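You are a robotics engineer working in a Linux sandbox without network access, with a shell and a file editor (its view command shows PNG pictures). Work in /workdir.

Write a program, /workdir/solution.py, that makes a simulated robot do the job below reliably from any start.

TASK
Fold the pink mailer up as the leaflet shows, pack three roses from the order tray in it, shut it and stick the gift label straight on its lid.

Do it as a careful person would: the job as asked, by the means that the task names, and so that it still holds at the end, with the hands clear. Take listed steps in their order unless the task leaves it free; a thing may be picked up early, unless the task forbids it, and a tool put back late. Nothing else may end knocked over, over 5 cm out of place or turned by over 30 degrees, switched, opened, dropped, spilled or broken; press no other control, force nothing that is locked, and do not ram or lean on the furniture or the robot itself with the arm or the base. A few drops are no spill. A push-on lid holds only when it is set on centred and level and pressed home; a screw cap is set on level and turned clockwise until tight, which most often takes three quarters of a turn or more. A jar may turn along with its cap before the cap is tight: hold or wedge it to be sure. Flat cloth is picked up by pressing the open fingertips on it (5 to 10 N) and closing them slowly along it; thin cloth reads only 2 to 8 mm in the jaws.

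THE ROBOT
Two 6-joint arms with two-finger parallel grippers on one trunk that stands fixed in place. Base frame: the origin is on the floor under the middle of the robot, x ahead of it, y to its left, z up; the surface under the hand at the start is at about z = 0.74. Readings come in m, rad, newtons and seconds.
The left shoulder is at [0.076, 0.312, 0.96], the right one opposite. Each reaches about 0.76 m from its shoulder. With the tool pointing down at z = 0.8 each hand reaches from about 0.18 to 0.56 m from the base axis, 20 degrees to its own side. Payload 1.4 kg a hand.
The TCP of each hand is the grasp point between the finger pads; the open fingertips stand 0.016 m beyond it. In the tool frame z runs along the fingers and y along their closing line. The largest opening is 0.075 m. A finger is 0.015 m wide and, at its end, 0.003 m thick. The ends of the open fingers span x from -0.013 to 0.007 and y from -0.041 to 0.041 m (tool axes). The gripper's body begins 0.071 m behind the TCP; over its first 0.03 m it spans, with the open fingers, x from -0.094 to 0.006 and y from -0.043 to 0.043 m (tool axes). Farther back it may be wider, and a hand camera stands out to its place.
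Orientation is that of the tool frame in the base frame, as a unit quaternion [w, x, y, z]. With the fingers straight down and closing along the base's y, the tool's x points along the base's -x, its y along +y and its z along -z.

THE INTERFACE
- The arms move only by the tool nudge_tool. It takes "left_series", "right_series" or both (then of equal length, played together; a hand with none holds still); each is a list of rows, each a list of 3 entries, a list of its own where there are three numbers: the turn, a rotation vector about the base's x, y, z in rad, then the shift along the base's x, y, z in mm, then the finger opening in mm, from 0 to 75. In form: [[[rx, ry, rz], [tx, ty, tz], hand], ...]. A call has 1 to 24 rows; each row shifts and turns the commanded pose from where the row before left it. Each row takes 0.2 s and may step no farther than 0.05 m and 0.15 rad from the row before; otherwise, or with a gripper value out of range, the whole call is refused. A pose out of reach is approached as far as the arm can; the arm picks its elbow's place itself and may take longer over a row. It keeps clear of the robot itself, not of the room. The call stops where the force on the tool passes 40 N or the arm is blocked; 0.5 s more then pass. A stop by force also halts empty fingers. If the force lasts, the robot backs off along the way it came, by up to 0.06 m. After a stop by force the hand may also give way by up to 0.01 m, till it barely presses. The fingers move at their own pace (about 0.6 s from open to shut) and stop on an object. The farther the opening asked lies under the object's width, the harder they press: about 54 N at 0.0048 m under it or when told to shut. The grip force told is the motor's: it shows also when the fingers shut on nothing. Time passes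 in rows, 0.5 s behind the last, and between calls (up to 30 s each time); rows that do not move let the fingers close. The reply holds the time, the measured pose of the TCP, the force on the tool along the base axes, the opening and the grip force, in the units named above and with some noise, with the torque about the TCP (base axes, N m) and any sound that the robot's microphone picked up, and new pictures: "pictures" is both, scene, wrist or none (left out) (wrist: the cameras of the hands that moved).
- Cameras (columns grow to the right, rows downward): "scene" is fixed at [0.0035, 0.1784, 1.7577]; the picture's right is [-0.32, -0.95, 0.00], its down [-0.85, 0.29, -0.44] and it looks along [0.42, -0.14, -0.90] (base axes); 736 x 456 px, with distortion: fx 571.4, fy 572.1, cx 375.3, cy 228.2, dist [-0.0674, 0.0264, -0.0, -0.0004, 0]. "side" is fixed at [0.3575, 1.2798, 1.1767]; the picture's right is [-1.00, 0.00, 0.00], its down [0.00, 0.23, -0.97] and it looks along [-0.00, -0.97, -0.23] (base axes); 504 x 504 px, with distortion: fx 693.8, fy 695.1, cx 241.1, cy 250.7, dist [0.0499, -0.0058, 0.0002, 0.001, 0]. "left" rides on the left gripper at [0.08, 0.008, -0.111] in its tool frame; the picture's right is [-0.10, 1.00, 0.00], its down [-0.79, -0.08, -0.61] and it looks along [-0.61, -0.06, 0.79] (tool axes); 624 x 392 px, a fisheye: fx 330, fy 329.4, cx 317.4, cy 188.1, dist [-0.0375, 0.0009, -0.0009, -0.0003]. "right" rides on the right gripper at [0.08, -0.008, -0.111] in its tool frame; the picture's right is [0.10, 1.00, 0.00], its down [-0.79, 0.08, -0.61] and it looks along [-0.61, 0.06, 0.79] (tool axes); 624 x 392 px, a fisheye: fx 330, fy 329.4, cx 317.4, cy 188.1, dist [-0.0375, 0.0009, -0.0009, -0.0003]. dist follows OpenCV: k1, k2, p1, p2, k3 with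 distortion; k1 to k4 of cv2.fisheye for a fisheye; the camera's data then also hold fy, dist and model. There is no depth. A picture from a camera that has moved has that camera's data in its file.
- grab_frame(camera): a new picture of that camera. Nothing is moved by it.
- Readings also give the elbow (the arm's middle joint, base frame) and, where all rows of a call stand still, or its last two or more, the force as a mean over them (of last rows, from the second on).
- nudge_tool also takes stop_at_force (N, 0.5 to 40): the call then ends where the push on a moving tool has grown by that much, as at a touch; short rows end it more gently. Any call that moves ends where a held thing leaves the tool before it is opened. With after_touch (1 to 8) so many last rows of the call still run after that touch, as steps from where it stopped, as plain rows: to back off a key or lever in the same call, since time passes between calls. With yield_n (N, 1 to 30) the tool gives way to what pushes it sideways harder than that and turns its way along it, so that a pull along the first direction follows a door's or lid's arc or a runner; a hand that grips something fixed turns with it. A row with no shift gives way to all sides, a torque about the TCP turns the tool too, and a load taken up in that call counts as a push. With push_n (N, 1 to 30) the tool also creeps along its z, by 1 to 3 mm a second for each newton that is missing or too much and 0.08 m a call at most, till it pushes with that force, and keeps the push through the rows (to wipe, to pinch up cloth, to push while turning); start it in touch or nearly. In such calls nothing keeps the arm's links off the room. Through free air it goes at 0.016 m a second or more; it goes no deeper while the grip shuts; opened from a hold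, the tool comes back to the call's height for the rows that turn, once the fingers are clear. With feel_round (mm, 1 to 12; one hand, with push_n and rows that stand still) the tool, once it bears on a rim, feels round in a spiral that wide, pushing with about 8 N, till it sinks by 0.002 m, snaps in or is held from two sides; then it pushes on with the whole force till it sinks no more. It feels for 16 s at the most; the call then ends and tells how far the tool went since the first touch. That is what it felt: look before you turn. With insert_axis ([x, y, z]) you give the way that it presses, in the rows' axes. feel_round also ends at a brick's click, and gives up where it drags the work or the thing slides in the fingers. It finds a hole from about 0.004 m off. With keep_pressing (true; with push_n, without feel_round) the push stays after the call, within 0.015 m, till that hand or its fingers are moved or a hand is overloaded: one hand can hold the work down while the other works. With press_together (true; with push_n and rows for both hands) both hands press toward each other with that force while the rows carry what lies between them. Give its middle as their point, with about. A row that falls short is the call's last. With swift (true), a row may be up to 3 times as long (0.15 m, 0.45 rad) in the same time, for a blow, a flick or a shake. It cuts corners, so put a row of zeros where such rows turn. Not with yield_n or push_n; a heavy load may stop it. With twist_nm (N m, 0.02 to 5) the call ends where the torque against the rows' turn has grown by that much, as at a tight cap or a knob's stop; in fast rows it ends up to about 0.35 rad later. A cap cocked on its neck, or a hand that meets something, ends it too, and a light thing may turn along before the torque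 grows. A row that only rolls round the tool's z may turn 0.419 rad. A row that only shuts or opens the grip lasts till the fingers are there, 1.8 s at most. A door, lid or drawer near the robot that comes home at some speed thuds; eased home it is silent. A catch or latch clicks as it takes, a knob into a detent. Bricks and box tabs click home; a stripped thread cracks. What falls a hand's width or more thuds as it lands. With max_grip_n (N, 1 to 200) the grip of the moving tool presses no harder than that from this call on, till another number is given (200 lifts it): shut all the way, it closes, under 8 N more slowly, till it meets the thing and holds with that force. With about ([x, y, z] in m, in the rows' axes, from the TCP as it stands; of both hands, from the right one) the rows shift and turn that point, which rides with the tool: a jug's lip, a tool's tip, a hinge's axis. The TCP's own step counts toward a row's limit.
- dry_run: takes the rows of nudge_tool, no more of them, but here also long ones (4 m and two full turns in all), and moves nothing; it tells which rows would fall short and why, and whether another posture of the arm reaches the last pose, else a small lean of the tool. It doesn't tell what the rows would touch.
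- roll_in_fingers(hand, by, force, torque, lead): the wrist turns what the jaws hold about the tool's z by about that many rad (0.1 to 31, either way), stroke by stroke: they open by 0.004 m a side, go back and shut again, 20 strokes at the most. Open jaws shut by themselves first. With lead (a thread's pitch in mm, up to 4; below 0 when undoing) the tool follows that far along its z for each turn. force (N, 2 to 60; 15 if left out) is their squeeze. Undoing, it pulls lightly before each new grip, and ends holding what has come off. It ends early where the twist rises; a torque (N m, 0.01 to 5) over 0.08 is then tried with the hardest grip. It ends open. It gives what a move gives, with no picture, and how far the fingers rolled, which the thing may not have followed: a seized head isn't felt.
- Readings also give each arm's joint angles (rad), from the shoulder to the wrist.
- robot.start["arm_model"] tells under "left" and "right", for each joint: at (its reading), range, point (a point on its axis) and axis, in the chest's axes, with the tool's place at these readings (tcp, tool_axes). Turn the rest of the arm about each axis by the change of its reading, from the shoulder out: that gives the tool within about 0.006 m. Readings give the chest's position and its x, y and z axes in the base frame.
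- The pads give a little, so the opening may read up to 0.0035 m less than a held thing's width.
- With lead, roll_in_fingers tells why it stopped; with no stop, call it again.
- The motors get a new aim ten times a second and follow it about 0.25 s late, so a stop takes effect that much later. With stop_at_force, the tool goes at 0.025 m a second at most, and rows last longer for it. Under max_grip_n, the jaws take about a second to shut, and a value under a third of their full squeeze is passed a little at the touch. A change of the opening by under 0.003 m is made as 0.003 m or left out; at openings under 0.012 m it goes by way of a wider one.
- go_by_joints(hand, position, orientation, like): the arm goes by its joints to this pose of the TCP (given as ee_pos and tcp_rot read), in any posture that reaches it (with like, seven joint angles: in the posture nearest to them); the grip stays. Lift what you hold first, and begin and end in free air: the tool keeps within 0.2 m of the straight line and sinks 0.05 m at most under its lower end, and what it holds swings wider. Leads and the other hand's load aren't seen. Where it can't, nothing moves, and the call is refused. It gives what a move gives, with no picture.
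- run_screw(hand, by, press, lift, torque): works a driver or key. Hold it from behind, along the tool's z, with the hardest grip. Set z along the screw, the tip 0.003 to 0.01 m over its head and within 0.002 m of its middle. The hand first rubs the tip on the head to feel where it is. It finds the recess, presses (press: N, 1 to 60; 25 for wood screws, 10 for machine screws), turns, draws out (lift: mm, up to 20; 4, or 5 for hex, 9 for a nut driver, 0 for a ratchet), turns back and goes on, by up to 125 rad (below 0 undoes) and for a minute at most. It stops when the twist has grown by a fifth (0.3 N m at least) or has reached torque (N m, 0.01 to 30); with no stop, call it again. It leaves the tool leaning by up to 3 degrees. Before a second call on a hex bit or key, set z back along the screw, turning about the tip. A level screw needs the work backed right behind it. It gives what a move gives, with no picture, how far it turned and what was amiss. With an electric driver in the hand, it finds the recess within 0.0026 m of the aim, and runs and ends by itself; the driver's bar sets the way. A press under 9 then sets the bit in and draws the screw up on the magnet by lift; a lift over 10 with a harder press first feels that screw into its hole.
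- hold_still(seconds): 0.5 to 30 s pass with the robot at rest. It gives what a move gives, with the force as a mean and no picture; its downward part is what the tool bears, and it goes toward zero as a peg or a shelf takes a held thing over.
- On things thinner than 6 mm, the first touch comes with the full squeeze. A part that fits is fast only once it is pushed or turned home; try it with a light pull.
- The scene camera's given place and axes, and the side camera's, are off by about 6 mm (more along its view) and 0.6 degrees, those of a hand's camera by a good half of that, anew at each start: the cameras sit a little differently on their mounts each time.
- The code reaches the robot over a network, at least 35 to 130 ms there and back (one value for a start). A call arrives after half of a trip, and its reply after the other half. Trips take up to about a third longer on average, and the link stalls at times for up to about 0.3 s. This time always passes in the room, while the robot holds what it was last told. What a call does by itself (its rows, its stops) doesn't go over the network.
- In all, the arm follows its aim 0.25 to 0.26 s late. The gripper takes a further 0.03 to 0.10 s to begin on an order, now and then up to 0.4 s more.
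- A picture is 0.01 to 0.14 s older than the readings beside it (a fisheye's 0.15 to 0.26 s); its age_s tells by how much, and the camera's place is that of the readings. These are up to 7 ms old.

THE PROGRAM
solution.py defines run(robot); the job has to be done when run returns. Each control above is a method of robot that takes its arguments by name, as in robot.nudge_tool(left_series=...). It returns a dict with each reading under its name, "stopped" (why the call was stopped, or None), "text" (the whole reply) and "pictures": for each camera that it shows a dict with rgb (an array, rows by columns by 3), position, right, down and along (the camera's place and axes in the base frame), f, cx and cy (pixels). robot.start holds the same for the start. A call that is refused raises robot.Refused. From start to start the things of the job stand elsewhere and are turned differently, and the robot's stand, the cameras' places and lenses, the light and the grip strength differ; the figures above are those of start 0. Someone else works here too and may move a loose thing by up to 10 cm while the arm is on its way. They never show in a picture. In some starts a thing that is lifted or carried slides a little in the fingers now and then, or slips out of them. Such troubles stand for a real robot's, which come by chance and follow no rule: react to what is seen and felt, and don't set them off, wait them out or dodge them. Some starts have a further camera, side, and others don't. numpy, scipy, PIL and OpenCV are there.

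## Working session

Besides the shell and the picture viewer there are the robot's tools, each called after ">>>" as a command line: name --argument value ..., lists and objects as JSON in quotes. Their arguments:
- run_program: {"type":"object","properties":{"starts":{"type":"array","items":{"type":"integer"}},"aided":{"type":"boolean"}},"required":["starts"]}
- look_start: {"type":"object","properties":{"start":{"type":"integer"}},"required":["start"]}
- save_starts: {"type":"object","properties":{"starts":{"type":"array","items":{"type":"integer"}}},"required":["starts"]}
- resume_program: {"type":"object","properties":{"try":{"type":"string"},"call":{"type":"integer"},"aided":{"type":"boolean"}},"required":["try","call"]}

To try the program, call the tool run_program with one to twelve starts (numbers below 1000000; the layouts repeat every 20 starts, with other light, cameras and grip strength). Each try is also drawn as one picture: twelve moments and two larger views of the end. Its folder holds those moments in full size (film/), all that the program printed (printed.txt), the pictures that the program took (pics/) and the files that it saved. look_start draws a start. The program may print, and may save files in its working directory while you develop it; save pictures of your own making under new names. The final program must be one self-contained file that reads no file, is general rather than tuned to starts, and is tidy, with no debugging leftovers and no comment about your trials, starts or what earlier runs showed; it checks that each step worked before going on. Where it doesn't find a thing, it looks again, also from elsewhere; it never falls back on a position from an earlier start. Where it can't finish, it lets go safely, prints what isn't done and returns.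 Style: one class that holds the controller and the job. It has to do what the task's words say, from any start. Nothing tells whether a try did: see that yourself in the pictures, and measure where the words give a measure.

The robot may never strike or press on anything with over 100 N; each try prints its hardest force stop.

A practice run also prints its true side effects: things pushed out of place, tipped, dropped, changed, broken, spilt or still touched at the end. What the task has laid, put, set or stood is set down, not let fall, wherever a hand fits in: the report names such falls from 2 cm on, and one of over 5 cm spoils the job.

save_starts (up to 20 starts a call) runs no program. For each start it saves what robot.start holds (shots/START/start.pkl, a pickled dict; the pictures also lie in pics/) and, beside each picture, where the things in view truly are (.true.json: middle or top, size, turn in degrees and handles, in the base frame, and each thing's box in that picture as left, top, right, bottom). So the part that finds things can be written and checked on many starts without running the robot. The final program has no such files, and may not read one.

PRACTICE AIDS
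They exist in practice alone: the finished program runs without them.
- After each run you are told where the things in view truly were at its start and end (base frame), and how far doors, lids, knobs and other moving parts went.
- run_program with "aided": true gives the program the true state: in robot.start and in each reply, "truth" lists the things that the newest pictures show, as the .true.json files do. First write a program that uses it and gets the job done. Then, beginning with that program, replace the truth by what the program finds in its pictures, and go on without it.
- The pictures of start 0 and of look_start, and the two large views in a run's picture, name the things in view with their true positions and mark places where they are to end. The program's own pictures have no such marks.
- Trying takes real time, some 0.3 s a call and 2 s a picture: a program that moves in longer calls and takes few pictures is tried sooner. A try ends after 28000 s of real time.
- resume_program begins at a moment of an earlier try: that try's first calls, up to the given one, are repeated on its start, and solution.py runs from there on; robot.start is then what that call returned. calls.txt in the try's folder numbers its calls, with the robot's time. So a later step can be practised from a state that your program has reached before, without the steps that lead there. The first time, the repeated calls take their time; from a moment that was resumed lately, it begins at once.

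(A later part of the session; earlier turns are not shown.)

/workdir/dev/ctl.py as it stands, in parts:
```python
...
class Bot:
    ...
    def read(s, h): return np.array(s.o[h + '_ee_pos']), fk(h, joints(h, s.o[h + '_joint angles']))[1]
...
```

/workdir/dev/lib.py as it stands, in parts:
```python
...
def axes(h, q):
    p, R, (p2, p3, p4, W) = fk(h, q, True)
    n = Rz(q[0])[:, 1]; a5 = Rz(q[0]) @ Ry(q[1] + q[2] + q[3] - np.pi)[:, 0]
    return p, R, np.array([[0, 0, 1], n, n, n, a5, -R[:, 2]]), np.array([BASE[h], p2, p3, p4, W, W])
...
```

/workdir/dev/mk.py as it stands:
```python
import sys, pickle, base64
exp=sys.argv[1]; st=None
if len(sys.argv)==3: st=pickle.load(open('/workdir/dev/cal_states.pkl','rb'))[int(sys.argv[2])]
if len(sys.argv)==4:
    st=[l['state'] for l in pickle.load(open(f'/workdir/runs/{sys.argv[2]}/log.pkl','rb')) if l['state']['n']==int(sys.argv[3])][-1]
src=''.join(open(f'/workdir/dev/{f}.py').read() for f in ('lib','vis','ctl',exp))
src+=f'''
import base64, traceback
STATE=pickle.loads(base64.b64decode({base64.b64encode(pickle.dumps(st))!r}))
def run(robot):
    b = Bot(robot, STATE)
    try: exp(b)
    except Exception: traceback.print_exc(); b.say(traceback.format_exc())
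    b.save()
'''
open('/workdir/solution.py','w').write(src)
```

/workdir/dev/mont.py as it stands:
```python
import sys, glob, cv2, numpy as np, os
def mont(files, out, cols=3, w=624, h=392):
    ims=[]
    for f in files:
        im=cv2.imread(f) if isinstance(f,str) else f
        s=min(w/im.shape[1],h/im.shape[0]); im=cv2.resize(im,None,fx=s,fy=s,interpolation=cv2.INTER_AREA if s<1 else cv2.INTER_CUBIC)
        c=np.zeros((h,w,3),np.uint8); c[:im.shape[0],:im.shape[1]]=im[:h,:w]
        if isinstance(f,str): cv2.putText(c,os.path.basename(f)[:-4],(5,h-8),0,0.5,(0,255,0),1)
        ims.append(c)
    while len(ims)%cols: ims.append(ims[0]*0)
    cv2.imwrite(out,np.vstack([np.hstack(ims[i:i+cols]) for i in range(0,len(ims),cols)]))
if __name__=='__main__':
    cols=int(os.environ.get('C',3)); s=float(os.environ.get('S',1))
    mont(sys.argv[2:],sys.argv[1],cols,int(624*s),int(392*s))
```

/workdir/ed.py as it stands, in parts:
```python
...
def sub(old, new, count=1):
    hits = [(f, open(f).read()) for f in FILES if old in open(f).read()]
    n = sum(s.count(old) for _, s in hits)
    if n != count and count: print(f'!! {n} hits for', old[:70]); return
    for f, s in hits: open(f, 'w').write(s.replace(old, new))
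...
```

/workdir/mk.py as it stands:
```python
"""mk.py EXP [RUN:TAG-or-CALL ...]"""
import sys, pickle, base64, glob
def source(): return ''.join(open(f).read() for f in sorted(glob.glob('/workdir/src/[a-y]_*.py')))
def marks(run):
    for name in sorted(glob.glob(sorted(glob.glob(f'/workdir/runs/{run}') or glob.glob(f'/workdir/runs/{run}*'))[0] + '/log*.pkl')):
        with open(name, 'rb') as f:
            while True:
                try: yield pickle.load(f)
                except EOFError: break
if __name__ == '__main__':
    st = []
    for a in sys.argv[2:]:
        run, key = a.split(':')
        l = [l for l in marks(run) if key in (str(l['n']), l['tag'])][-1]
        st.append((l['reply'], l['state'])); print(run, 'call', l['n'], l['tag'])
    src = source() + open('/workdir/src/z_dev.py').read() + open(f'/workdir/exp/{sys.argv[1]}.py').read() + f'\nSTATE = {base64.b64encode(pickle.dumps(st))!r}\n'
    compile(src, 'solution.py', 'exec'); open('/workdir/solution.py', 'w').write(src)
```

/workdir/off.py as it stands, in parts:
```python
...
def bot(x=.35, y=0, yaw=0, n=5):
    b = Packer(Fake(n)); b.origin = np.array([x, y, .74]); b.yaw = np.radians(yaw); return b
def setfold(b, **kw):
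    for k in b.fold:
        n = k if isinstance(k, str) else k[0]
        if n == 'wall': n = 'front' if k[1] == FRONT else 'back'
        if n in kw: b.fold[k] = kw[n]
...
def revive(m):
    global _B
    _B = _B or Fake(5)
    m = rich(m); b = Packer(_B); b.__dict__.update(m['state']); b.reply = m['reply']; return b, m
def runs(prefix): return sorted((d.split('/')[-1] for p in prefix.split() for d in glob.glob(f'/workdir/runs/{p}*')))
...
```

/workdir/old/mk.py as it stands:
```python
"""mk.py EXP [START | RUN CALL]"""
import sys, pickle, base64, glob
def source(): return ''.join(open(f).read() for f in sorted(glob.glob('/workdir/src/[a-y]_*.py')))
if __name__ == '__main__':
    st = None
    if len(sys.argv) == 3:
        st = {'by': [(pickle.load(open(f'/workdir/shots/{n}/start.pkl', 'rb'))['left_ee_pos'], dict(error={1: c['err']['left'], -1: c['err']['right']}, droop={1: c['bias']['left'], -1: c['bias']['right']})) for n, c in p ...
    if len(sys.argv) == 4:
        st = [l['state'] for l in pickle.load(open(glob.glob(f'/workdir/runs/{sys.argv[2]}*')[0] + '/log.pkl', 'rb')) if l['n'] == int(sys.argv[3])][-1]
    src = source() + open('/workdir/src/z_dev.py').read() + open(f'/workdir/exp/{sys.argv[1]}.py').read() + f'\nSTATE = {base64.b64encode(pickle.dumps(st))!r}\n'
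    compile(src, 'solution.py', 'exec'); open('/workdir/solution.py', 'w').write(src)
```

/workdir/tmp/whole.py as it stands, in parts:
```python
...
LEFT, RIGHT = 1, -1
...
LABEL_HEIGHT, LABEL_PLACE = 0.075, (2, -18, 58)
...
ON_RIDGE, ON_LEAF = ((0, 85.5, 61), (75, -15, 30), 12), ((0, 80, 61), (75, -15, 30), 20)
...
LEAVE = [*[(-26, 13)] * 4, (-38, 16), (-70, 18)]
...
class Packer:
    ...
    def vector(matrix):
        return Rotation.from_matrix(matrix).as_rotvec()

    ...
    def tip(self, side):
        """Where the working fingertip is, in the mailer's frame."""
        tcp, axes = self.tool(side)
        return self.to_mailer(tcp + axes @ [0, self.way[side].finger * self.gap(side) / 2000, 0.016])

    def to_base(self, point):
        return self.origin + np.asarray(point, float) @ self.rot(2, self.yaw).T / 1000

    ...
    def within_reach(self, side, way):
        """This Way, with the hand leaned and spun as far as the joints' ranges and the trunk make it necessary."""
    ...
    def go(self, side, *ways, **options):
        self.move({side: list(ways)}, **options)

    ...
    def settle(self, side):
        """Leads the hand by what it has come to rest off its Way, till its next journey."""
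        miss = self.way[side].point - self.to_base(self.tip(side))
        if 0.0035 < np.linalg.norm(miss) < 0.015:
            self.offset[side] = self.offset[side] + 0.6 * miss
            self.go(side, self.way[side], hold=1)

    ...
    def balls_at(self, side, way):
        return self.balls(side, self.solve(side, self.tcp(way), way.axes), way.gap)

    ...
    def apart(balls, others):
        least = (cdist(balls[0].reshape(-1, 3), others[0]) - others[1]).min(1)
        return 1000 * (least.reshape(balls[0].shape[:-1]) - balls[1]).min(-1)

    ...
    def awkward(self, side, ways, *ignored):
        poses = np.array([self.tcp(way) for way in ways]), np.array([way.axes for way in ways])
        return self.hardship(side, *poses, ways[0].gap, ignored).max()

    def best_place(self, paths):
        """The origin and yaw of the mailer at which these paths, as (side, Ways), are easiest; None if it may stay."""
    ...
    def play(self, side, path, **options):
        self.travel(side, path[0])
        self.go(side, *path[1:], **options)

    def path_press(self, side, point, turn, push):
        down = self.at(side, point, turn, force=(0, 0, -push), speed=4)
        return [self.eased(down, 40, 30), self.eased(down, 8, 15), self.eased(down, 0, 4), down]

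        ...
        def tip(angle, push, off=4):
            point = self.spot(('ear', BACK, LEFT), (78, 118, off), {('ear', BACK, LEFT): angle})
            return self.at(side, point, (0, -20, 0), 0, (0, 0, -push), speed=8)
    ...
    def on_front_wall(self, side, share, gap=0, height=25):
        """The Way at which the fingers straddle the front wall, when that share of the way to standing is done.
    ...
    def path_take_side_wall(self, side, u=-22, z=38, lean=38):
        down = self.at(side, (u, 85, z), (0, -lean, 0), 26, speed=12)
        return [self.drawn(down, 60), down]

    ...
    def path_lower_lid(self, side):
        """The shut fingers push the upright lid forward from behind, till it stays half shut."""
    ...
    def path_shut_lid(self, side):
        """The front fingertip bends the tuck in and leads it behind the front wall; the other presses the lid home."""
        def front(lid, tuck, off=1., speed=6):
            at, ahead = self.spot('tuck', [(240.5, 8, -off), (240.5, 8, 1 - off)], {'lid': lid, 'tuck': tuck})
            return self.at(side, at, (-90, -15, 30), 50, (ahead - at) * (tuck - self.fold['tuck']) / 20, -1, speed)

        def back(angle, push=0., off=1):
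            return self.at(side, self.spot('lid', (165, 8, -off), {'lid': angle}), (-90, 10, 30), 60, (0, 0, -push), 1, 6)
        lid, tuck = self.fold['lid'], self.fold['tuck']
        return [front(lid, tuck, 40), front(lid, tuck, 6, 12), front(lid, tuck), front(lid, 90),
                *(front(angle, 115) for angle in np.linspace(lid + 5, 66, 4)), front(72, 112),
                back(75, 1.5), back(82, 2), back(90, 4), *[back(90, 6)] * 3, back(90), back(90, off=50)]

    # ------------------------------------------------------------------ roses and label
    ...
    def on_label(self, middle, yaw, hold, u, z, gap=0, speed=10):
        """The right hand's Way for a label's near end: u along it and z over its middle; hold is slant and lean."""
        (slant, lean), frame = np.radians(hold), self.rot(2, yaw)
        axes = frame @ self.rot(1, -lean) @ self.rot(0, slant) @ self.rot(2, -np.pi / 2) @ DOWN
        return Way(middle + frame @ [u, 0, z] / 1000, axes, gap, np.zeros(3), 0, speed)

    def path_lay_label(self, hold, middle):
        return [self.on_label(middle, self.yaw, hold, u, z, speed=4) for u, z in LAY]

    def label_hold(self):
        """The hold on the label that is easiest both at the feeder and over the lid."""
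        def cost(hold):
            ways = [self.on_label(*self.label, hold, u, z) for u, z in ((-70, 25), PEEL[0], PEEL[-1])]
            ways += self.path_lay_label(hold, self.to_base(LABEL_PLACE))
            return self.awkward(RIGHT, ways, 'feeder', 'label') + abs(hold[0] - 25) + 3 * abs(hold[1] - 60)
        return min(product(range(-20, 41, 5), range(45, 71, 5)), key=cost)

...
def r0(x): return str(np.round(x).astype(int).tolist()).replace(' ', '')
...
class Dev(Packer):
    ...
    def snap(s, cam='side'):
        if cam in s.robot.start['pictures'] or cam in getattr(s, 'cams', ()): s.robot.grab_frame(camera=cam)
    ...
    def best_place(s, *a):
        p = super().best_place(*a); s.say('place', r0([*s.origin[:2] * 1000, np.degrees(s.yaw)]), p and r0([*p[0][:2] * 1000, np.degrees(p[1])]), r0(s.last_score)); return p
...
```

```bash
cd /workdir; ./lg; ls runs/088*/pics | grep png | tr '\n' ' '
```

```text
088_start49
616 exp r [-48,-6,136] d=[-1,2,0] F=[-1,1,1] g=49.3 
618 exp r [-50,-6,132] d=[-3,2,1] F=[-1,0,3] g=49.7 l=45
620 exp r [-50,-7,117] d=[-9,1,-2] F=[-3,2,3] g=49.7 bw=90 l=52 tk=66
622 exp r [-48,-6,103] d=[-11,2,0] F=[-5,1,4] g=50.0 bw=87 l=59 tk=86
624 exp r [-51,-6,93] d=[-10,2,-1] F=[-3,-1,4] g=50.0 box=[-3,-1,1] l=65 tk=87
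626 exp r [-54,-7,83] d=[-9,1,0] F=[-4,-1,3] g=50.0 l=70
628 exp r [-56,-6,73] d=[-9,2,2] F=[-3,-1,6] g=50.0 l=76 tk=83
630 exp r [-59,-7,63] d=[-10,1,2] F=[-4,-2,8] g=50.0 fw=91 l=80 label=[97,-316,75,44,0] tk=78
632 exp r [10,-4,74] d=[11,4,2] F=[-2,-2,2] g=60.5 box=[5,0,4] bw=92 l=76 tk=54
634 exp r [9,-4,68] d=[11,4,2] F=[1,0,4] g=60.5 l=83 label=[97,-316,75,40,0]
636 exp r [9,-3,66] d=[12,5,7] F=[2,-2,8] g=60.5 box=[4,0,5] l=86 tk=49
end t 1180.9 cpu 2
673_scene.png 675_right.png 676_side.png 677_right.png 678_side.png 679_right.png 680_side.png 681_right.png 682_side.png 683_right.png 684_side.png 685_right.png 686_side.png 687_right.png 688_side.png 689_right.png 690_side.png 691_right.png 692_side.png 693_right.png 694_side.png 695_right.png 696_side.png 
```

```bash
cd /workdir && cat > tmp/e.py <<'E'
from ed import *
sub("""        lid, tuck = self.fold['lid'], self.fold['tuck']
        return [front(lid, tuck, 40), front(lid, tuck, 6, 12), front(lid, tuck), front(lid, 90),
                *(front(angle, 115) for angle in np.linspace(lid + 5, 66, 4)), front(72, 112),
                back(75, 1.5), back(82, 2), back(90, 4), *[back(90, 6)] * 3, back(90), back(90, off=50)]
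""", """        lid, tuck = self.fold['lid'], self.fold['tuck']
        return ([front(lid, tuck, 40), front(lid, tuck, 6, 12), front(lid, tuck), front(lid, 90), front(45, 110)],
                [front(angle, 110) for angle in (52, 59, 66, 72)],
                [back(75, 1.5), back(82, 2), back(90, 4), *[back(90, 6)] * 3, back(90), back(90, off=50)])
""")
sub("(ahead - at) * (tuck - self.fold['tuck']) / 20, -1, speed)", "(ahead - at) * (tuck - self.fold['tuck']) / 15, -1, speed)")
E
PYTHONPATH=. python3 tmp/e.py; cat > exp/l1.py <<'E'
class Exp(Dev):
    def exp(s):
        s.watch = 1
        a, b, c = s.path_shut_lid(RIGHT)
        s.play(RIGHT, a); s.snap()
        for _ in range(4): s.settle(RIGHT); s.snap()
        for w in b:
            s.go(RIGHT, w); s.snap()
        s.offset[RIGHT] = np.zeros(3)
        s.go(RIGHT, *c[:2]); s.go(RIGHT, *c[2:6]); s.go(RIGHT, *c[6:])
E
python3 mk.py l1 087_start49:614
```

```text
087_start49 call 614 lower_lid
```

>>> resume_program --try "087_start49" --call 614 --aided true

```text
start 49: the program ran to its end; ended at 1186 s after 22 calls; force stops 0; side effects: gift mailer lid is still touched; gift mailer left side is still touched; gift mailer left roll is still touched; rose was let fall 4 cm into its place; picture: runs/089_start49/film.png
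truly, at the start (base frame, m): pink mailer middle [0.29, -0.06, 0.741], turned -62.0 degrees; rose middle [0.375, 0.263, 0.769], turned -44.0 degrees; pink mailer inside top [0.293, -0.058, 0.743], turned -62.0 degrees; rose middle [0.336, 0.328, 0.769], turned 26.0 degrees; rose middle [0.449, 0.277, 0.769], turned -114.0 degrees; gift label middle [0.401, -0.432, 0.815], turned -65.0 degrees; pink mailer right outer wall middle [0.345, -0.163, 0.741], turned to 0.0 degrees (shut 90.0, open 0.0); pink mailer right front ear middle [0.269, -0.194, 0.741], turned to -0.0 degrees (shut 90.0, open 0.0); pink mailer right wall top middle [0.36, -0.191, 0.741], turned to -0.0 degrees (shut 90.0, open 0.0); pink mailer front wall middle [0.217, -0.099, 0.741], turned to -0.0 degrees (shut 90.0, open 0.0); pink mailer right back ear middle [0.412, -0.117, 0.741], turned to 0.0 degrees (shut 90.0, open 0.0); pink mailer right inner wall middle [0.375, -0.219, 0.741], turned to -0.0 degrees (shut 90.0, open 0.0); pink mailer back wall middle [0.363, -0.021, 0.741], turned to -0.0 degrees (shut 90.0, open 0.0); pink mailer right lid wing middle [0.481, -0.069, 0.741], turned to 0.0 degrees (shut 90.0, open 0.0); pink mailer left outer wall middle [0.234, 0.043, 0.741], turned to 0.0 degrees (shut 90.0, open 0.0); pink mailer lid middle [0.434, 0.017, 0.741], turned to -0.0 degrees (shut 90.0, open 0.0)
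truly, at the end (base frame, m): pink mailer middle [0.422, -0.106, 0.741], turned -103.0 degrees; rose middle [0.39, -0.147, 0.764], turned 118.0 degrees; gift label middle [0.401, -0.432, 0.815], turned -65.0 degrees; pink mailer left wall top middle [0.44, -0.023, 0.799], turned to 83.8 degrees (shut 90.0, open 0.0); pink mailer left lid wing middle [0.436, -0.032, 0.812], turned to 95.8 degrees (shut 90.0, open 0.0); pink mailer tuck flap middle [0.366, -0.093, 0.854], turned to 46.0 degrees (shut 90.0, open 0.0); pink mailer left outer wall middle [0.441, -0.019, 0.77], turned to 89.7 degrees (shut 90.0, open 0.0); pink mailer left inner wall middle [0.44, -0.026, 0.771], turned to 95.5 degrees (shut 90.0, open 0.0); pink mailer lid middle [0.432, -0.108, 0.829], turned to 53.5 degrees (shut 90.0, open 0.0); pink mailer right lid wing middle [0.403, -0.178, 0.812], turned to 96.0 degrees (shut 90.0, open 0.0); pink mailer front wall middle [0.37, -0.094, 0.77], turned to 90.6 degrees (shut 90.0, open 0.0); pink mailer right wall top middle [0.404, -0.189, 0.799], turned to 78.7 degrees (shut 90.0, open 0.0); pink mailer back wall middle [0.474, -0.117, 0.77], turned to 91.1 degrees (shut 90.0, open 0.0); pink mailer right inner wall middle [0.404, -0.185, 0.772], turned to 100.5 degrees (shut 90.0, open 0.0); pink mailer right outer wall middle [0.403, -0.192, 0.77], turned to 89.6 degrees (shut 90.0, open 0.0); mailer leaflet middle [0.698, -0.155, 0.873], turned -83.0 degrees
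truly, parts that move: pink mailer right outer wall turns from 90 (shut) to 0 (open) degrees: 0 at the start, 0 to 89.6 on the way, 89.6 at the end; pink mailer right front ear turns from 90 (shut) to 0 (open) degrees: -0 at the start, -0 to 89.5 on the way, 89.5 at the end; pink mailer right wall top turns from 90 (shut) to 0 (open) degrees: -0 at the start, -0 to 78.7 on the way, 78.7 at the end; pink mailer front wall turns from 90 (shut) to 0 (open) degrees: -0 at the start, -0 to 90.6 on the way, 90.6 at the end; pink mailer right back ear turns from 90 (shut) to 0 (open) degrees: 0 at the start, 0 to 0 on the way, 0 at the end; pink mailer right inner wall turns from 90 (shut) to 0 (open) degrees: -0 at the start, -0 to 100.5 on the way, 100.5 at the end; pink mailer back wall turns from 90 (shut) to 0 (open) degrees: -0 at the start, -0 to 91.3 on the way, 91.1 at the end; pink mailer right lid wing turns from 90 (shut) to 0 (open) degrees: 0 at the start, 0 to 96 on the way, 96 at the end
```

```bash
cd /workdir; ./lg
```

```text
089_start49
616 play r [-46,-9,104] d=[-8,-1,-2] F=[-5,0,4] g=50.0 bw=88 l=56 tk=90
618 settle r [-37,-12,103] d=[1,-4,-4] F=[-5,-3,0] g=49.7 box=[8,-1,7] l=58 tk=85
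620 settle r [-37,-12,104] d=[1,-4,-3] F=[-4,-5,2] g=49.7 l=57
622 settle r [-35,-12,105] d=[2,-4,-1] F=[-5,-5,1] g=49.7 l=56
624 settle r [-36,-11,107] d=[2,-3,0] F=[-5,-5,2] g=49.7 
626 exp r [-39,-11,98] d=[4,-3,3] F=[-3,-2,3] g=49.7 l=61
628 exp r [-43,-12,86] d=[4,-4,2] F=[-2,-2,4] g=49.7 l=68
630 exp r [-45,-11,75] d=[4,-3,3] F=[-2,-2,4] g=49.7 l=74
632 exp r [-46,-12,65] d=[3,-4,4] F=[-3,-4,6] g=49.7 bw=89 l=78 tk=81
634 exp r [11,-5,68] d=[13,3,2] F=[2,0,4] g=60.2 bw=91 fw=91 l=84 label=[97,-316,75,37,0] tk=54
635 exp r [11,-4,66] d=[13,4,7] F=[2,-2,12] g=60.2 l=86 tk=46
636 exp r [-1,-7,107] d=[4,1,0] F=[0,-1,-2] g=60.2 l=54
end t 1186.0 cpu 1
```

```bash
cd /workdir && python3 - <<'E'
import sys,cv2,glob; sys.path.insert(0,'dev'); from mont import mont
d='runs/089_start49/pics/'
s=sorted(glob.glob(d+'*side.png')); r=sorted(glob.glob(d+'*right.png'))
mont([cv2.imread(s[0])[170:340,90:360],cv2.imread(r[0]),cv2.imread(s[6])[170:340,90:360],cv2.imread(r[7])],'tmp/a.png',2,624,392)
E
```

```text
(no output)
```

View /workdir/tmp/a.png

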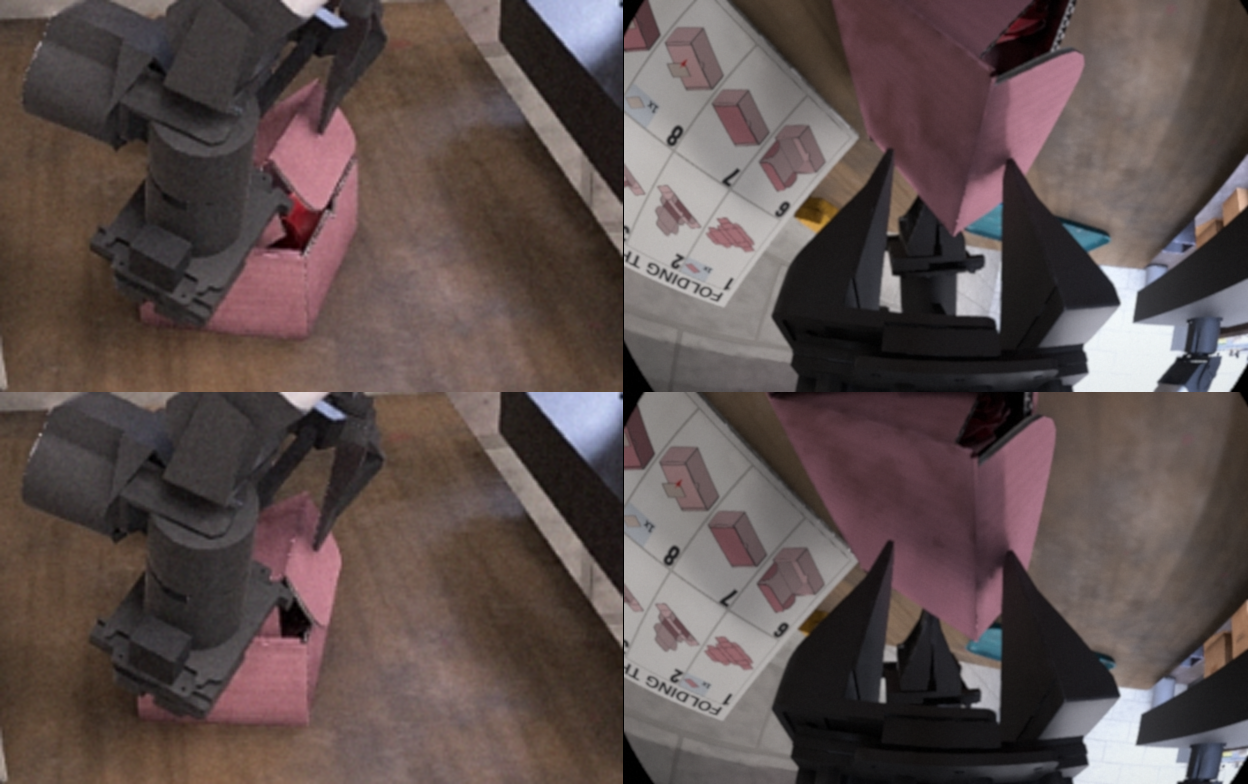

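```bash
cd /workdir && cat > tmp/e.py <<'E'
from ed import *
sub("[(240.5, 8, -off), (240.5, 8, 1 - off)]", "[(249, 8, -off), (249, 8, 1 - off)]")
sub("for angle in (52, 59, 66, 72)]", "for angle in (52, 59, 65, 70)]")
E
PYTHONPATH=. python3 tmp/e.py; cat > exp/l1.py <<'E'
class Exp(Dev):
    def exp(s):
        s.watch = 1
        s.go(LEFT, s.way[LEFT]._replace(force=np.array([0, 0, -22.])))
        a, b, c = s.path_shut_lid(RIGHT)
        s.play(RIGHT, a)
        for _ in range(3): s.settle(RIGHT)
        for w in b: s.go(RIGHT, w)
        s.offset[RIGHT] = np.zeros(3)
        s.go(RIGHT, *c[:1]); s.go(RIGHT, *c[1:6]); s.go(RIGHT, *c[6:])
E
python3 mk.py l1 087_start49:614
```

```text
087_start49 call 614 lower_lid
```

>>> resume_program --try "087_start49" --call 614 --aided true

```text
start 49: the program ran to its end; ended at 1187 s after 13 calls; force stops 0; side effects: gift mailer lid is still touched; gift mailer left side is still touched; gift mailer left roll is still touched; rose was let fall 4 cm into its place; picture: runs/090_start49/film.png
truly, at the start (base frame, m): pink mailer middle [0.29, -0.06, 0.741], turned -62.0 degrees; rose middle [0.375, 0.263, 0.769], turned -44.0 degrees; pink mailer inside top [0.293, -0.058, 0.743], turned -62.0 degrees; rose middle [0.336, 0.328, 0.769], turned 26.0 degrees; rose middle [0.449, 0.277, 0.769], turned -114.0 degrees; gift label middle [0.401, -0.432, 0.815], turned -65.0 degrees; pink mailer right outer wall middle [0.345, -0.163, 0.741], turned to 0.0 degrees (shut 90.0, open 0.0); pink mailer right front ear middle [0.269, -0.194, 0.741], turned to -0.0 degrees (shut 90.0, open 0.0); pink mailer right wall top middle [0.36, -0.191, 0.741], turned to -0.0 degrees (shut 90.0, open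 0.0); pink mailer front wall middle [0.217, -0.099, 0.741], turned to -0.0 degrees (shut 90.0, open 0.0); pink mailer right back ear middle [0.412, -0.117, 0.741], turned to 0.0 degrees (shut 90.0, open 0.0); pink mailer right inner wall middle [0.375, -0.219, 0.741], turned to -0.0 degrees (shut 90.0, open 0.0); pink mailer back wall middle [0.363, -0.021, 0.741], turned to -0.0 degrees (shut 90.0, open 0.0); pink mailer right lid wing middle [0.481, -0.069, 0.741], turned to 0.0 degrees (shut 90.0, open 0.0); pink mailer left outer wall middle [0.234, 0.043, 0.741], turned to 0.0 degrees (shut 90.0, open 0.0); pink mailer lid middle [0.434, 0.017, 0.741], turned to -0.0 degrees (shut 90.0, open 0.0)
truly, at the end (base frame, m): pink mailer middle [0.412, -0.101, 0.741], turned -109.0 degrees; rose middle [0.378, -0.132, 0.764], turned 125.0 degrees; gift label middle [0.401, -0.432, 0.815], turned -65.0 degrees; pink mailer left wall top middle [0.44, -0.021, 0.799], turned to 83.8 degrees (shut 90.0, open 0.0); pink mailer left lid wing middle [0.436, -0.03, 0.818], turned to 95.8 degrees (shut 90.0, open 0.0); pink mailer tuck flap middle [0.367, -0.086, 0.856], turned to 69.1 degrees (shut 90.0, open 0.0); pink mailer left outer wall middle [0.441, -0.018, 0.77], turned to 90.4 degrees (shut 90.0, open 0.0); pink mailer left inner wall middle [0.439, -0.024, 0.771], turned to 95.8 degrees (shut 90.0, open 0.0); pink mailer lid middle [0.425, -0.106, 0.833], turned to 47.4 degrees (shut 90.0, open 0.0); pink mailer right lid wing middle [0.388, -0.172, 0.818], turned to 96.0 degrees (shut 90.0, open 0.0); pink mailer right wall top middle [0.385, -0.182, 0.799], turned to 78.6 degrees (shut 90.0, open 0.0); pink mailer front wall middle [0.361, -0.084, 0.77],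 turned to 89.7 degrees (shut 90.0, open 0.0); pink mailer back wall middle [0.463, -0.119, 0.77], turned to 91.0 degrees (shut 90.0, open 0.0); pink mailer right inner wall middle [0.386, -0.178, 0.772], turned to 100.5 degrees (shut 90.0, open 0.0); pink mailer right outer wall middle [0.384, -0.185, 0.77], turned to 89.6 degrees (shut 90.0, open 0.0); mailer leaflet middle [0.698, -0.155, 0.873], turned -83.0 degrees
truly, parts that move: pink mailer right outer wall turns from 90 (shut) to 0 (open) degrees: 0 at the start, 0 to 89.6 on the way, 89.6 at the end; pink mailer right front ear turns from 90 (shut) to 0 (open) degrees: -0 at the start, -0 to 89.5 on the way, 89.5 at the end; pink mailer right wall top turns from 90 (shut) to 0 (open) degrees: -0 at the start, -0 to 78.6 on the way, 78.6 at the end; pink mailer front wall turns from 90 (shut) to 0 (open) degrees: -0 at the start, -0 to 89.7 on the way, 89.7 at the end; pink mailer right back ear turns from 90 (shut) to 0 (open) degrees: 0 at the start, 0 to 0 on the way, 0 at the end; pink mailer right inner wall turns from 90 (shut) to 0 (open) degrees: -0 at the start, -0 to 100.5 on the way, 100.5 at the end; pink mailer back wall turns from 90 (shut) to 0 (open) degrees: -0 at the start, -0 to 91 on the way, 91 at the end; pink mailer right lid wing turns from 90 (shut) to 0 (open) degrees: 0 at the start, 0 to 96 on the way, 96 at the end
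```

```bash
cd /workdir; ./lg
```

```text
090_start49
615 exp l [-7,86,57] d=[-4,1,-4] F=[-1,0,25] g=0.0 
617 play r [-48,-10,96] d=[-7,-2,-3] F=[-4,0,4] g=49.7 bw=89 l=56 tk=98
618 settle r [-43,-11,96] d=[-2,-3,-2] F=[-7,-2,1] g=49.7 bw=88 l=54 tk=105
619 settle r [-44,-11,97] d=[-3,-3,-2] F=[-7,-5,1] g=49.7 
620 settle r [-43,-11,97] d=[-2,-3,-2] F=[-7,-3,1] g=49.7 box=[-3,-1,0] tk=106
621 exp r [-43,-10,87] d=[2,-2,0] F=[-3,-2,4] g=49.7 l=60 tk=109
622 exp r [-45,-10,77] d=[3,-2,2] F=[-3,-1,3] g=49.7 l=66 tk=111
623 exp r [-44,-10,68] d=[5,-2,4] F=[-3,-2,6] g=50.0 l=71 tk=115
624 exp r [-40,-7,66] d=[9,1,10] F=[-4,-3,7] g=50.4 box=[-3,-1,1] l=72 tk=123
625 exp r [21,-2,83] d=[21,6,10] F=[-3,-1,4] g=61.9 bw=90 l=57 tk=117
626 exp r [20,-1,81] d=[23,7,23] F=[0,-4,20] g=61.6 l=59 tk=118
627 exp r [1,-6,108] d=[6,2,1] F=[0,0,-3] g=59.2 bw=91 l=47 tk=69
end t 1186.5 cpu 1
```

```bash
cd /workdir && cat > tmp/e.py <<'E'
from ed import *
sub("""[front(angle, 110) for angle in (52, 59, 65, 70)],
                [back(75, 1.5),""", """[front(52, 110), front(59, 110), front(65, 108)],
                [front(70, 104), back(75, 1.5),""")
E
PYTHONPATH=. python3 tmp/e.py; cat > exp/l1.py <<'E'
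class Exp(Dev):
    def exp(s):
        s.watch = 1
        s.go(LEFT, s.way[LEFT]._replace(force=np.array([0, 0, -20.])))
        a, b, c = s.path_shut_lid(RIGHT)
        s.play(RIGHT, a)
        for _ in range(2): s.settle(RIGHT)
        s.go(RIGHT, *b)
        s.offset[RIGHT] = np.zeros(3)
        s.go(RIGHT, *c[:1]); s.go(RIGHT, *c[1:2]); s.go(RIGHT, *c[2:7]); s.go(RIGHT, *c[7:])
E
python3 mk.py l1 087_start49:614
```

```text
087_start49 call 614 lower_lid
```

>>> resume_program --try "087_start49" --call 614 --aided true

```text
start 49: the program ran to its end; ended at 1185 s after 10 calls; force stops 0; side effects: gift mailer lid is still touched; gift mailer left roll is still touched; rose was let fall 4 cm into its place; picture: runs/091_start49/film.png
truly, at the start (base frame, m): pink mailer middle [0.29, -0.06, 0.741], turned -62.0 degrees; rose middle [0.375, 0.263, 0.769], turned -44.0 degrees; pink mailer inside top [0.293, -0.058, 0.743], turned -62.0 degrees; rose middle [0.336, 0.328, 0.769], turned 26.0 degrees; rose middle [0.449, 0.277, 0.769], turned -114.0 degrees; gift label middle [0.401, -0.432, 0.815], turned -65.0 degrees; pink mailer right outer wall middle [0.345, -0.163, 0.741], turned to 0.0 degrees (shut 90.0, open 0.0); pink mailer right front ear middle [0.269, -0.194, 0.741], turned to -0.0 degrees (shut 90.0, open 0.0); pink mailer right wall top middle [0.36, -0.191, 0.741], turned to -0.0 degrees (shut 90.0, open 0.0); pink mailer front wall middle [0.217, -0.099, 0.741], turned to -0.0 degrees (shut 90.0, open 0.0); pink mailer right back ear middle [0.412, -0.117, 0.741], turned to 0.0 degrees (shut 90.0, open 0.0); pink mailer right inner wall middle [0.375, -0.219, 0.741], turned to -0.0 degrees (shut 90.0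, open 0.0); pink mailer back wall middle [0.363, -0.021, 0.741], turned to -0.0 degrees (shut 90.0, open 0.0); pink mailer right lid wing middle [0.481, -0.069, 0.741], turned to 0.0 degrees (shut 90.0, open 0.0); pink mailer left outer wall middle [0.234, 0.043, 0.741], turned to 0.0 degrees (shut 90.0, open 0.0); pink mailer lid middle [0.434, 0.017, 0.741], turned to -0.0 degrees (shut 90.0, open 0.0)
truly, at the end (base frame, m): pink mailer middle [0.412, -0.101, 0.741], turned -109.0 degrees; rose middle [0.376, -0.131, 0.764], turned 124.0 degrees; gift label middle [0.401, -0.432, 0.815], turned -65.0 degrees; pink mailer left wall top middle [0.44, -0.021, 0.799], turned to 83.8 degrees (shut 90.0, open 0.0); pink mailer left lid wing middle [0.436, -0.03, 0.819], turned to 95.8 degrees (shut 90.0, open 0.0); pink mailer tuck flap middle [0.368, -0.086, 0.857], turned to 69.8 degrees (shut 90.0, open 0.0); pink mailer left outer wall middle [0.441, -0.018, 0.77], turned to 90.4 degrees (shut 90.0, open 0.0); pink mailer left inner wall middle [0.439, -0.024, 0.771], turned to 95.8 degrees (shut 90.0, open 0.0); pink mailer lid middle [0.425, -0.106, 0.834], turned to 46.9 degrees (shut 90.0, open 0.0); pink mailer right lid wing middle [0.387, -0.172, 0.819], turned to 96.0 degrees (shut 90.0, open 0.0); pink mailer right wall top middle [0.384, -0.182, 0.799], turned to 78.6 degrees (shut 90.0, open 0.0); pink mailer front wall middle [0.361, -0.083, 0.77], turned to 89.7 degrees (shut 90.0, open 0.0); pink mailer right inner wall middle [0.386, -0.178, 0.772], turned to 100.5 degrees (shut 90.0, open 0.0); pink mailer back wall middle [0.463, -0.119, 0.77], turned to 91.2 degrees (shut 90.0, open 0.0); pink mailer right front ear middle [0.356, -0.172, 0.769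], turned to 89.5 degrees (shut 90.0, open 0.0); pink mailer right outer wall middle [0.383, -0.185, 0.77], turned to 89.6 degrees (shut 90.0, open 0.0)
truly, parts that move: pink mailer right outer wall turns from 90 (shut) to 0 (open) degrees: 0 at the start, 0 to 89.6 on the way, 89.6 at the end; pink mailer right front ear turns from 90 (shut) to 0 (open) degrees: -0 at the start, -0 to 89.5 on the way, 89.5 at the end; pink mailer right wall top turns from 90 (shut) to 0 (open) degrees: -0 at the start, -0 to 78.6 on the way, 78.6 at the end; pink mailer front wall turns from 90 (shut) to 0 (open) degrees: -0 at the start, -0 to 89.7 on the way, 89.7 at the end; pink mailer right back ear turns from 90 (shut) to 0 (open) degrees: 0 at the start, 0 to 89.5 on the way, 89.5 at the end; pink mailer right inner wall turns from 90 (shut) to 0 (open) degrees: -0 at the start, -0 to 100.5 on the way, 100.5 at the end; pink mailer back wall turns from 90 (shut) to 0 (open) degrees: -0 at the start, -0 to 91.2 on the way, 91.2 at the end; pink mailer right lid wing turns from 90 (shut) to 0 (open) degrees: 0 at the start, 0 to 96 on the way, 96 at the end
```

```bash
cd /workdir; ./lg
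```

```text
091_start49
615 exp l [-7,86,58] d=[-4,1,-3] F=[0,0,23] g=0.0 
617 play r [-48,-10,97] d=[-7,-2,-2] F=[-4,-1,4] g=49.7 bw=89 l=55 tk=98
618 settle r [-43,-10,97] d=[-2,-2,-2] F=[-6,-3,2] g=49.7 bw=88 l=54 tk=107
619 exp r [-44,-10,68] d=[6,-2,4] F=[-3,-1,6] g=50.0 box=[-3,-1,0] l=71 tk=113
620 exp r [-42,-6,66] d=[11,2,10] F=[-4,-2,8] g=50.0 tk=118
   !! 621 ['stopped in row 2 (right hand): the held thing left the tool; the commanded pose is now the measured one']
622 exp r [20,-4,85] d=[21,4,13] F=[-2,-2,6] g=58.1 bw=89 l=56 tk=120
623 exp r [19,-2,84] d=[22,6,26] F=[-1,-5,20] g=58.4 bw=90 l=57 tk=119
624 exp r [0,-8,108] d=[5,0,0] F=[0,-1,-1] g=60.2 bw=91 l=47 tk=70
end t 1184.8 cpu 1
```

```bash
cd /workdir && sed -n '/===== shut_mailer/,$p' runs/087_start47/log.txt | grep -v travel | cut -c1-150; cat > tmp/t1.py <<'E'
from off import *
m=[m for m in marks('087_start47') if m['tag']=='stick_label'][-1]
b,_=revive(m); hold=b.label_hold(); print(hold, b.origin*1000, np.degrees(b.yaw))
for hold in (hold,(40,45),(40,60),(25,60),(0,60),(25,45),(-20,50)):
    wr=b.within_reach(RIGHT,b.path_lay_label(hold,b.to_base(LABEL_PLACE))[-1])
    out=[]
    for u in (28,20,10,0):
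        for turn in ((0,5,20),(-40,5,20),(-80,5,25)):
            wl=b.within_reach(LEFT,b.path_press(LEFT,np.add(LABEL_PLACE,(u,0,5)),turn,6)[-1]._replace(gap=24))
            out.append(round(float(b.apart(b.balls_at(LEFT,wl),b.balls_at(RIGHT,wr)))))
        out.append('|')
    print(hold,*out)
for turn in ((0,5,20),(-40,5,20),(-80,5,25)):
    print(turn,b.awkward(LEFT,b.path_press(LEFT,np.add(LABEL_PLACE,(20,0,5)),turn,6)))
E
./py tmp/t1.py; ls runs/087_start47/pics | grep png | tail -22 | tr '\n' ' '
```

```text
===== shut_mailer 613 1184.3
619 LOOK stick_label  => ok 0.02/0 [0,1,0]
624 play r [92,-284,77] d=[2,-1,1] F=[-3,2,2] g=23.9 
625 take_label r [94,-283,88] d=[2,0,7] F=[-2,1,-2] g=0.2 label=[122,-281,85,5,5]
626 take_label r [105,-281,156] d=[2,1,1] F=[-1,0,-2] g=0.2 bw=91 l=92 label=[125,-279,136,4,48]
628 settle r [-16,-17,123] d=[2,1,3] F=[1,-1,-3] g=0.2 label=[4,-16,104,0,46]
631 label seen (array([ -2.7, -17. ,  61.8]), np.float64(1.0)) 0.17  [3,-16,103,0,48]
632 stick_label r [-23,-18,72] d=[1,0,3] F=[2,-1,3] g=0.2 label=[5,-17,70,0,5]
634 play l [20,-20,68] d=[-2,-2,5] F=[3,-1,13] g=23.7 box=[-1,-1,0] label=[3,-18,67,0,1]
635 stick_label r [-22,-17,90] d=[46,1,14] F=[1,-1,4] g=12.2 box=[-1,-1,-1] label=[-1,-19,58,0,3]
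638 stick_label l [20,-20,70] d=[-2,-2,-1] F=[-4,3,1] g=24.1 
639 stick_label l [-1,-19,71] d=[-3,-1,0] F=[-6,5,-2] g=24.1 box=[-2,-2,-1] label=[-2,-19,58,0,3]
640 stick_label l [-18,-17,66] d=[-5,1,-5] F=[8,-5,-1] g=24.1 l=91
641 stick_label l [-30,-20,70] d=[-2,-2,-1] F=[-7,5,0] g=24.1 
642 release l [-28,1,109] d=[-1,1,-3] F=[-1,-1,-2] g=24.1 box=[-2,-1,-1]
645 label seen (array([  3., -21.,  58.]), np.float64(-1.5000000000000002)) 0.22  [-2,-19,58,0,3]
===== stick_label 645 1262.2
646 release l [27,54,169] d=[0,1,-2] F=[0,-1,-2] g=19.9 
end t 1276.2 cpu 92
(40, 45) [ 360.2 -178.1  740. ] -10.877994347159381
(40, 45) 43 34 31 | 36 26 25 | 25 18 16 | 16 8 7 |
(40, 45) 43 34 31 | 36 26 25 | 25 18 16 | 16 8 7 |
(40, 60) 43 34 31 | 36 26 25 | 26 18 16 | 17 8 7 |
(25, 60) 44 35 32 | 38 27 25 | 28 18 16 | 19 8 7 |
(0, 60) 44 36 31 | 39 28 25 | 29 19 16 | 21 9 6 |
(25, 45) 42 35 31 | 36 26 25 | 28 18 16 | 19 8 7 |
(-20, 50) 3 34 31 | 4 26 24 | -1 18 16 | -7 8 6 |
(0, 5, 20) 6563.657670921748
(-40, 5, 20) 8338.876139529766
(-80, 5, 25) 4465.694804419508
652_right.png 654_left.png 655_scene.png 658_left.png 660_right.png 661_scene.png 664_right.png 666_right.png 667_right.png 668_right.png 670_right.png 673_left.png 674_right.png 676_left.png 677_right.png 680_left.png 681_left.png 682_left.png 683_left.png 685_left.png 688_left.png 689_left.png 
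```

```bash
cd /workdir && cat > tmp/t1.py <<'E'
from off import *
for run in ('087_start47','087_start49'):
  m=[m for m in marks(run) if m['tag']=='pinch_wing'][-1]
  b,_=revive(m); print(run,b.origin*1000,np.degrees(b.yaw),'label',b.label[0]*1000,np.degrees(b.label[1]))
  def P(b):
    up=b.fold; b.fold={**up,'lid':39}; sh=sum(b.path_shut_lid(RIGHT),[]); b.fold=up
    hold=b.label_hold(); mid=b.to_base(LABEL_PLACE)
    return hold,dict(lower=(RIGHT,b.path_lower_lid(RIGHT)),shut=(RIGHT,sh),lay=(RIGHT,b.path_lay_label(hold,mid)),leave=(RIGHT,[b.on_label(mid,b.yaw,hold,*LEAVE[-1])]),
      ridge=(LEFT,b.path_press(LEFT,*ON_RIDGE)),hold=(LEFT,b.path_take_side_wall(LEFT)[1:]),pin=(LEFT,b.path_press(LEFT,np.add(LABEL_PLACE,(20,0,5)),(0,5,20),6)),pin2=(LEFT,b.path_press(LEFT,np.add(LABEL_PLACE,(20,0,5)),(-20,-10,40),6)))
  o,y=b.origin,b.yaw
  for names in ('lower shut lay ridge hold','lower shut ridge hold','lay leave pin2','lower shut lay leave ridge hold pin2'):
    b.origin,b.yaw=o,y
    hold,p=P(b); pl=b.best_place([p[k] for k in names.split()]) or (o,y); b.origin,b.yaw=pl
    h2,p=P(b); print(names,r0([*pl[0][:2]*1000,np.degrees(pl[1])]),r0(b.last_score),hold,h2,{k:round(b.awkward(*v)) for k,v in p.items()})
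E
./py tmp/t1.py
```

```text
087_start47 [404.9 -78.1 740. ] -10.876646991495315 label [ 421. -472.  815.] -4.0
lower shut lay ridge hold [360,-181,-12] [2067,491] (40, 50) (40, 45) {'lower': 234, 'shut': 0, 'lay': 136, 'leave': 1135, 'ridge': 0, 'hold': 0, 'pin': 7102, 'pin2': 0}
lower shut ridge hold [397,-79,-20] [2050,6] (40, 50) (35, 55) {'lower': 0, 'shut': 0, 'lay': 460, 'leave': 1393, 'ridge': 0, 'hold': 0, 'pin': 3360, 'pin2': 0}
lay leave pin2 [407,-79,-1] [501,5] (40, 50) (15, 60) {'lower': 6675, 'shut': 0, 'lay': 1, 'leave': 129, 'ridge': 0, 'hold': 0, 'pin': 1052, 'pin2': 0}
lower shut lay leave ridge hold pin2 [414,-102,-21] [2551,1178] (40, 50) (40, 50) {'lower': 169, 'shut': 0, 'lay': 286, 'leave': 713, 'ridge': 0, 'hold': 0, 'pin': 7695, 'pin2': 0}
087_start49 [399.5 -21.5 740. ] 0.22056847807509258 label [ 394. -433.  815.] 24.000000000000004
lower shut lay ridge hold [406,-110,-20] [6220,425] (25, 60) (25, 60) {'lower': 44, 'shut': 0, 'lay': 352, 'leave': 1368, 'ridge': 0, 'hold': 0, 'pin': 7133, 'pin2': 0}
lower shut ridge hold [385,-24,-18] [6208,10] (25, 60) (35, 60) {'lower': 0, 'shut': 0, 'lay': 684, 'leave': 2036, 'ridge': 0, 'hold': 0, 'pin': 166, 'pin2': 0}
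lay leave pin2 [415,-18,16] [222,10] (25, 60) (25, 60) {'lower': 21093, 'shut': 0, 'lay': 0, 'leave': 0, 'ridge': 332, 'hold': 0, 'pin': 0, 'pin2': 0}
lower shut lay leave ridge hold pin2 [410,-104,-18] [6430,1602] (25, 60) (25, 60) {'lower': 226, 'shut': 0, 'lay': 267, 'leave': 1082, 'ridge': 0, 'hold': 0, 'pin': 6672, 'pin2': 0}
```

```bash
cd /workdir && cat > tmp/t1.py <<'E'
from off import *
import re
for r in runs('086 087'):
    L=open(f'runs/{r}/log.txt').read().split('\n'); out=[]
    for i,l in enumerate(L):
        if l.startswith('place'):
            p=l.split(); x,y,a=eval(p[2]) or eval(p[1]); b=bot(x/1000,y/1000,a)
            h=[k for k in L[:i] if 'hold_down' in k]
            if not h: continue
            h=h[-1].split(); side=LEFT if h[2]=='l' else RIGHT; tip=eval(h[3])
            setfold(b,front=88)
            w=b.on_front_wall(side,1) if abs(tip[1])<65 else b.path_take_side_wall(side,*((-5,28,33) if tip[2]<33 else ()))[-1]._replace(gap=0)
            ch=[np.degrees(np.linalg.norm(b.vector(b.within_reach(side,w._replace(force=np.array([0,0,-f*1.]))).axes@w.axes.T))) for f in range(9,1,-1)]
            out.append(('F' if abs(tip[1])<65 else h[2])+str(9-int(np.argmin(np.round(ch,1))))+(f'({min(ch):.0f})' if min(ch)>.5 else ''))
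    print(r,*out)
E
./py tmp/t1.py
```

```text
086_start40 F9 F9 l9 l9 r8 r6 l9 l5 l9
086_start42 F9 F9 l9 l9 r9 r9 l9 l9 l9
086_start43 F9 F9 l9 l9
086_start45 F9 F9 l9 l9 r6 r6 l9 l2 l8
086_start47 F9 F9 l9 l9 r9 r9 l9 l9 l9
086_start49 F9 F9 l9 l9 r8 r8 l9 l9 l9
086_start51 F9 F9 l9 l9 r9 r9 l4 l4 l4
086_start52 F9 F9 l9 l9 r9 r9 l9 l8 l6
086_start53 F9 F9 l9 l9 r9 r9 l9 l9 l9
086_start54 F9 F9 l9 l9 r5 r9 l9 l4 l9
086_start55 F9 F9 l3 l7 r9 r9 l9 l4 l9
086_start58 F9 F9 l5 l7 r4 r6 l9 l9 l9
087_start45 F9 F9 l9 l9
087_start47 F9 F9 l9 l9 r9 r9 l9 l9 l7
087_start49 F9 F9 l9 l9 r2(1) r3 l9 l9 l9
```

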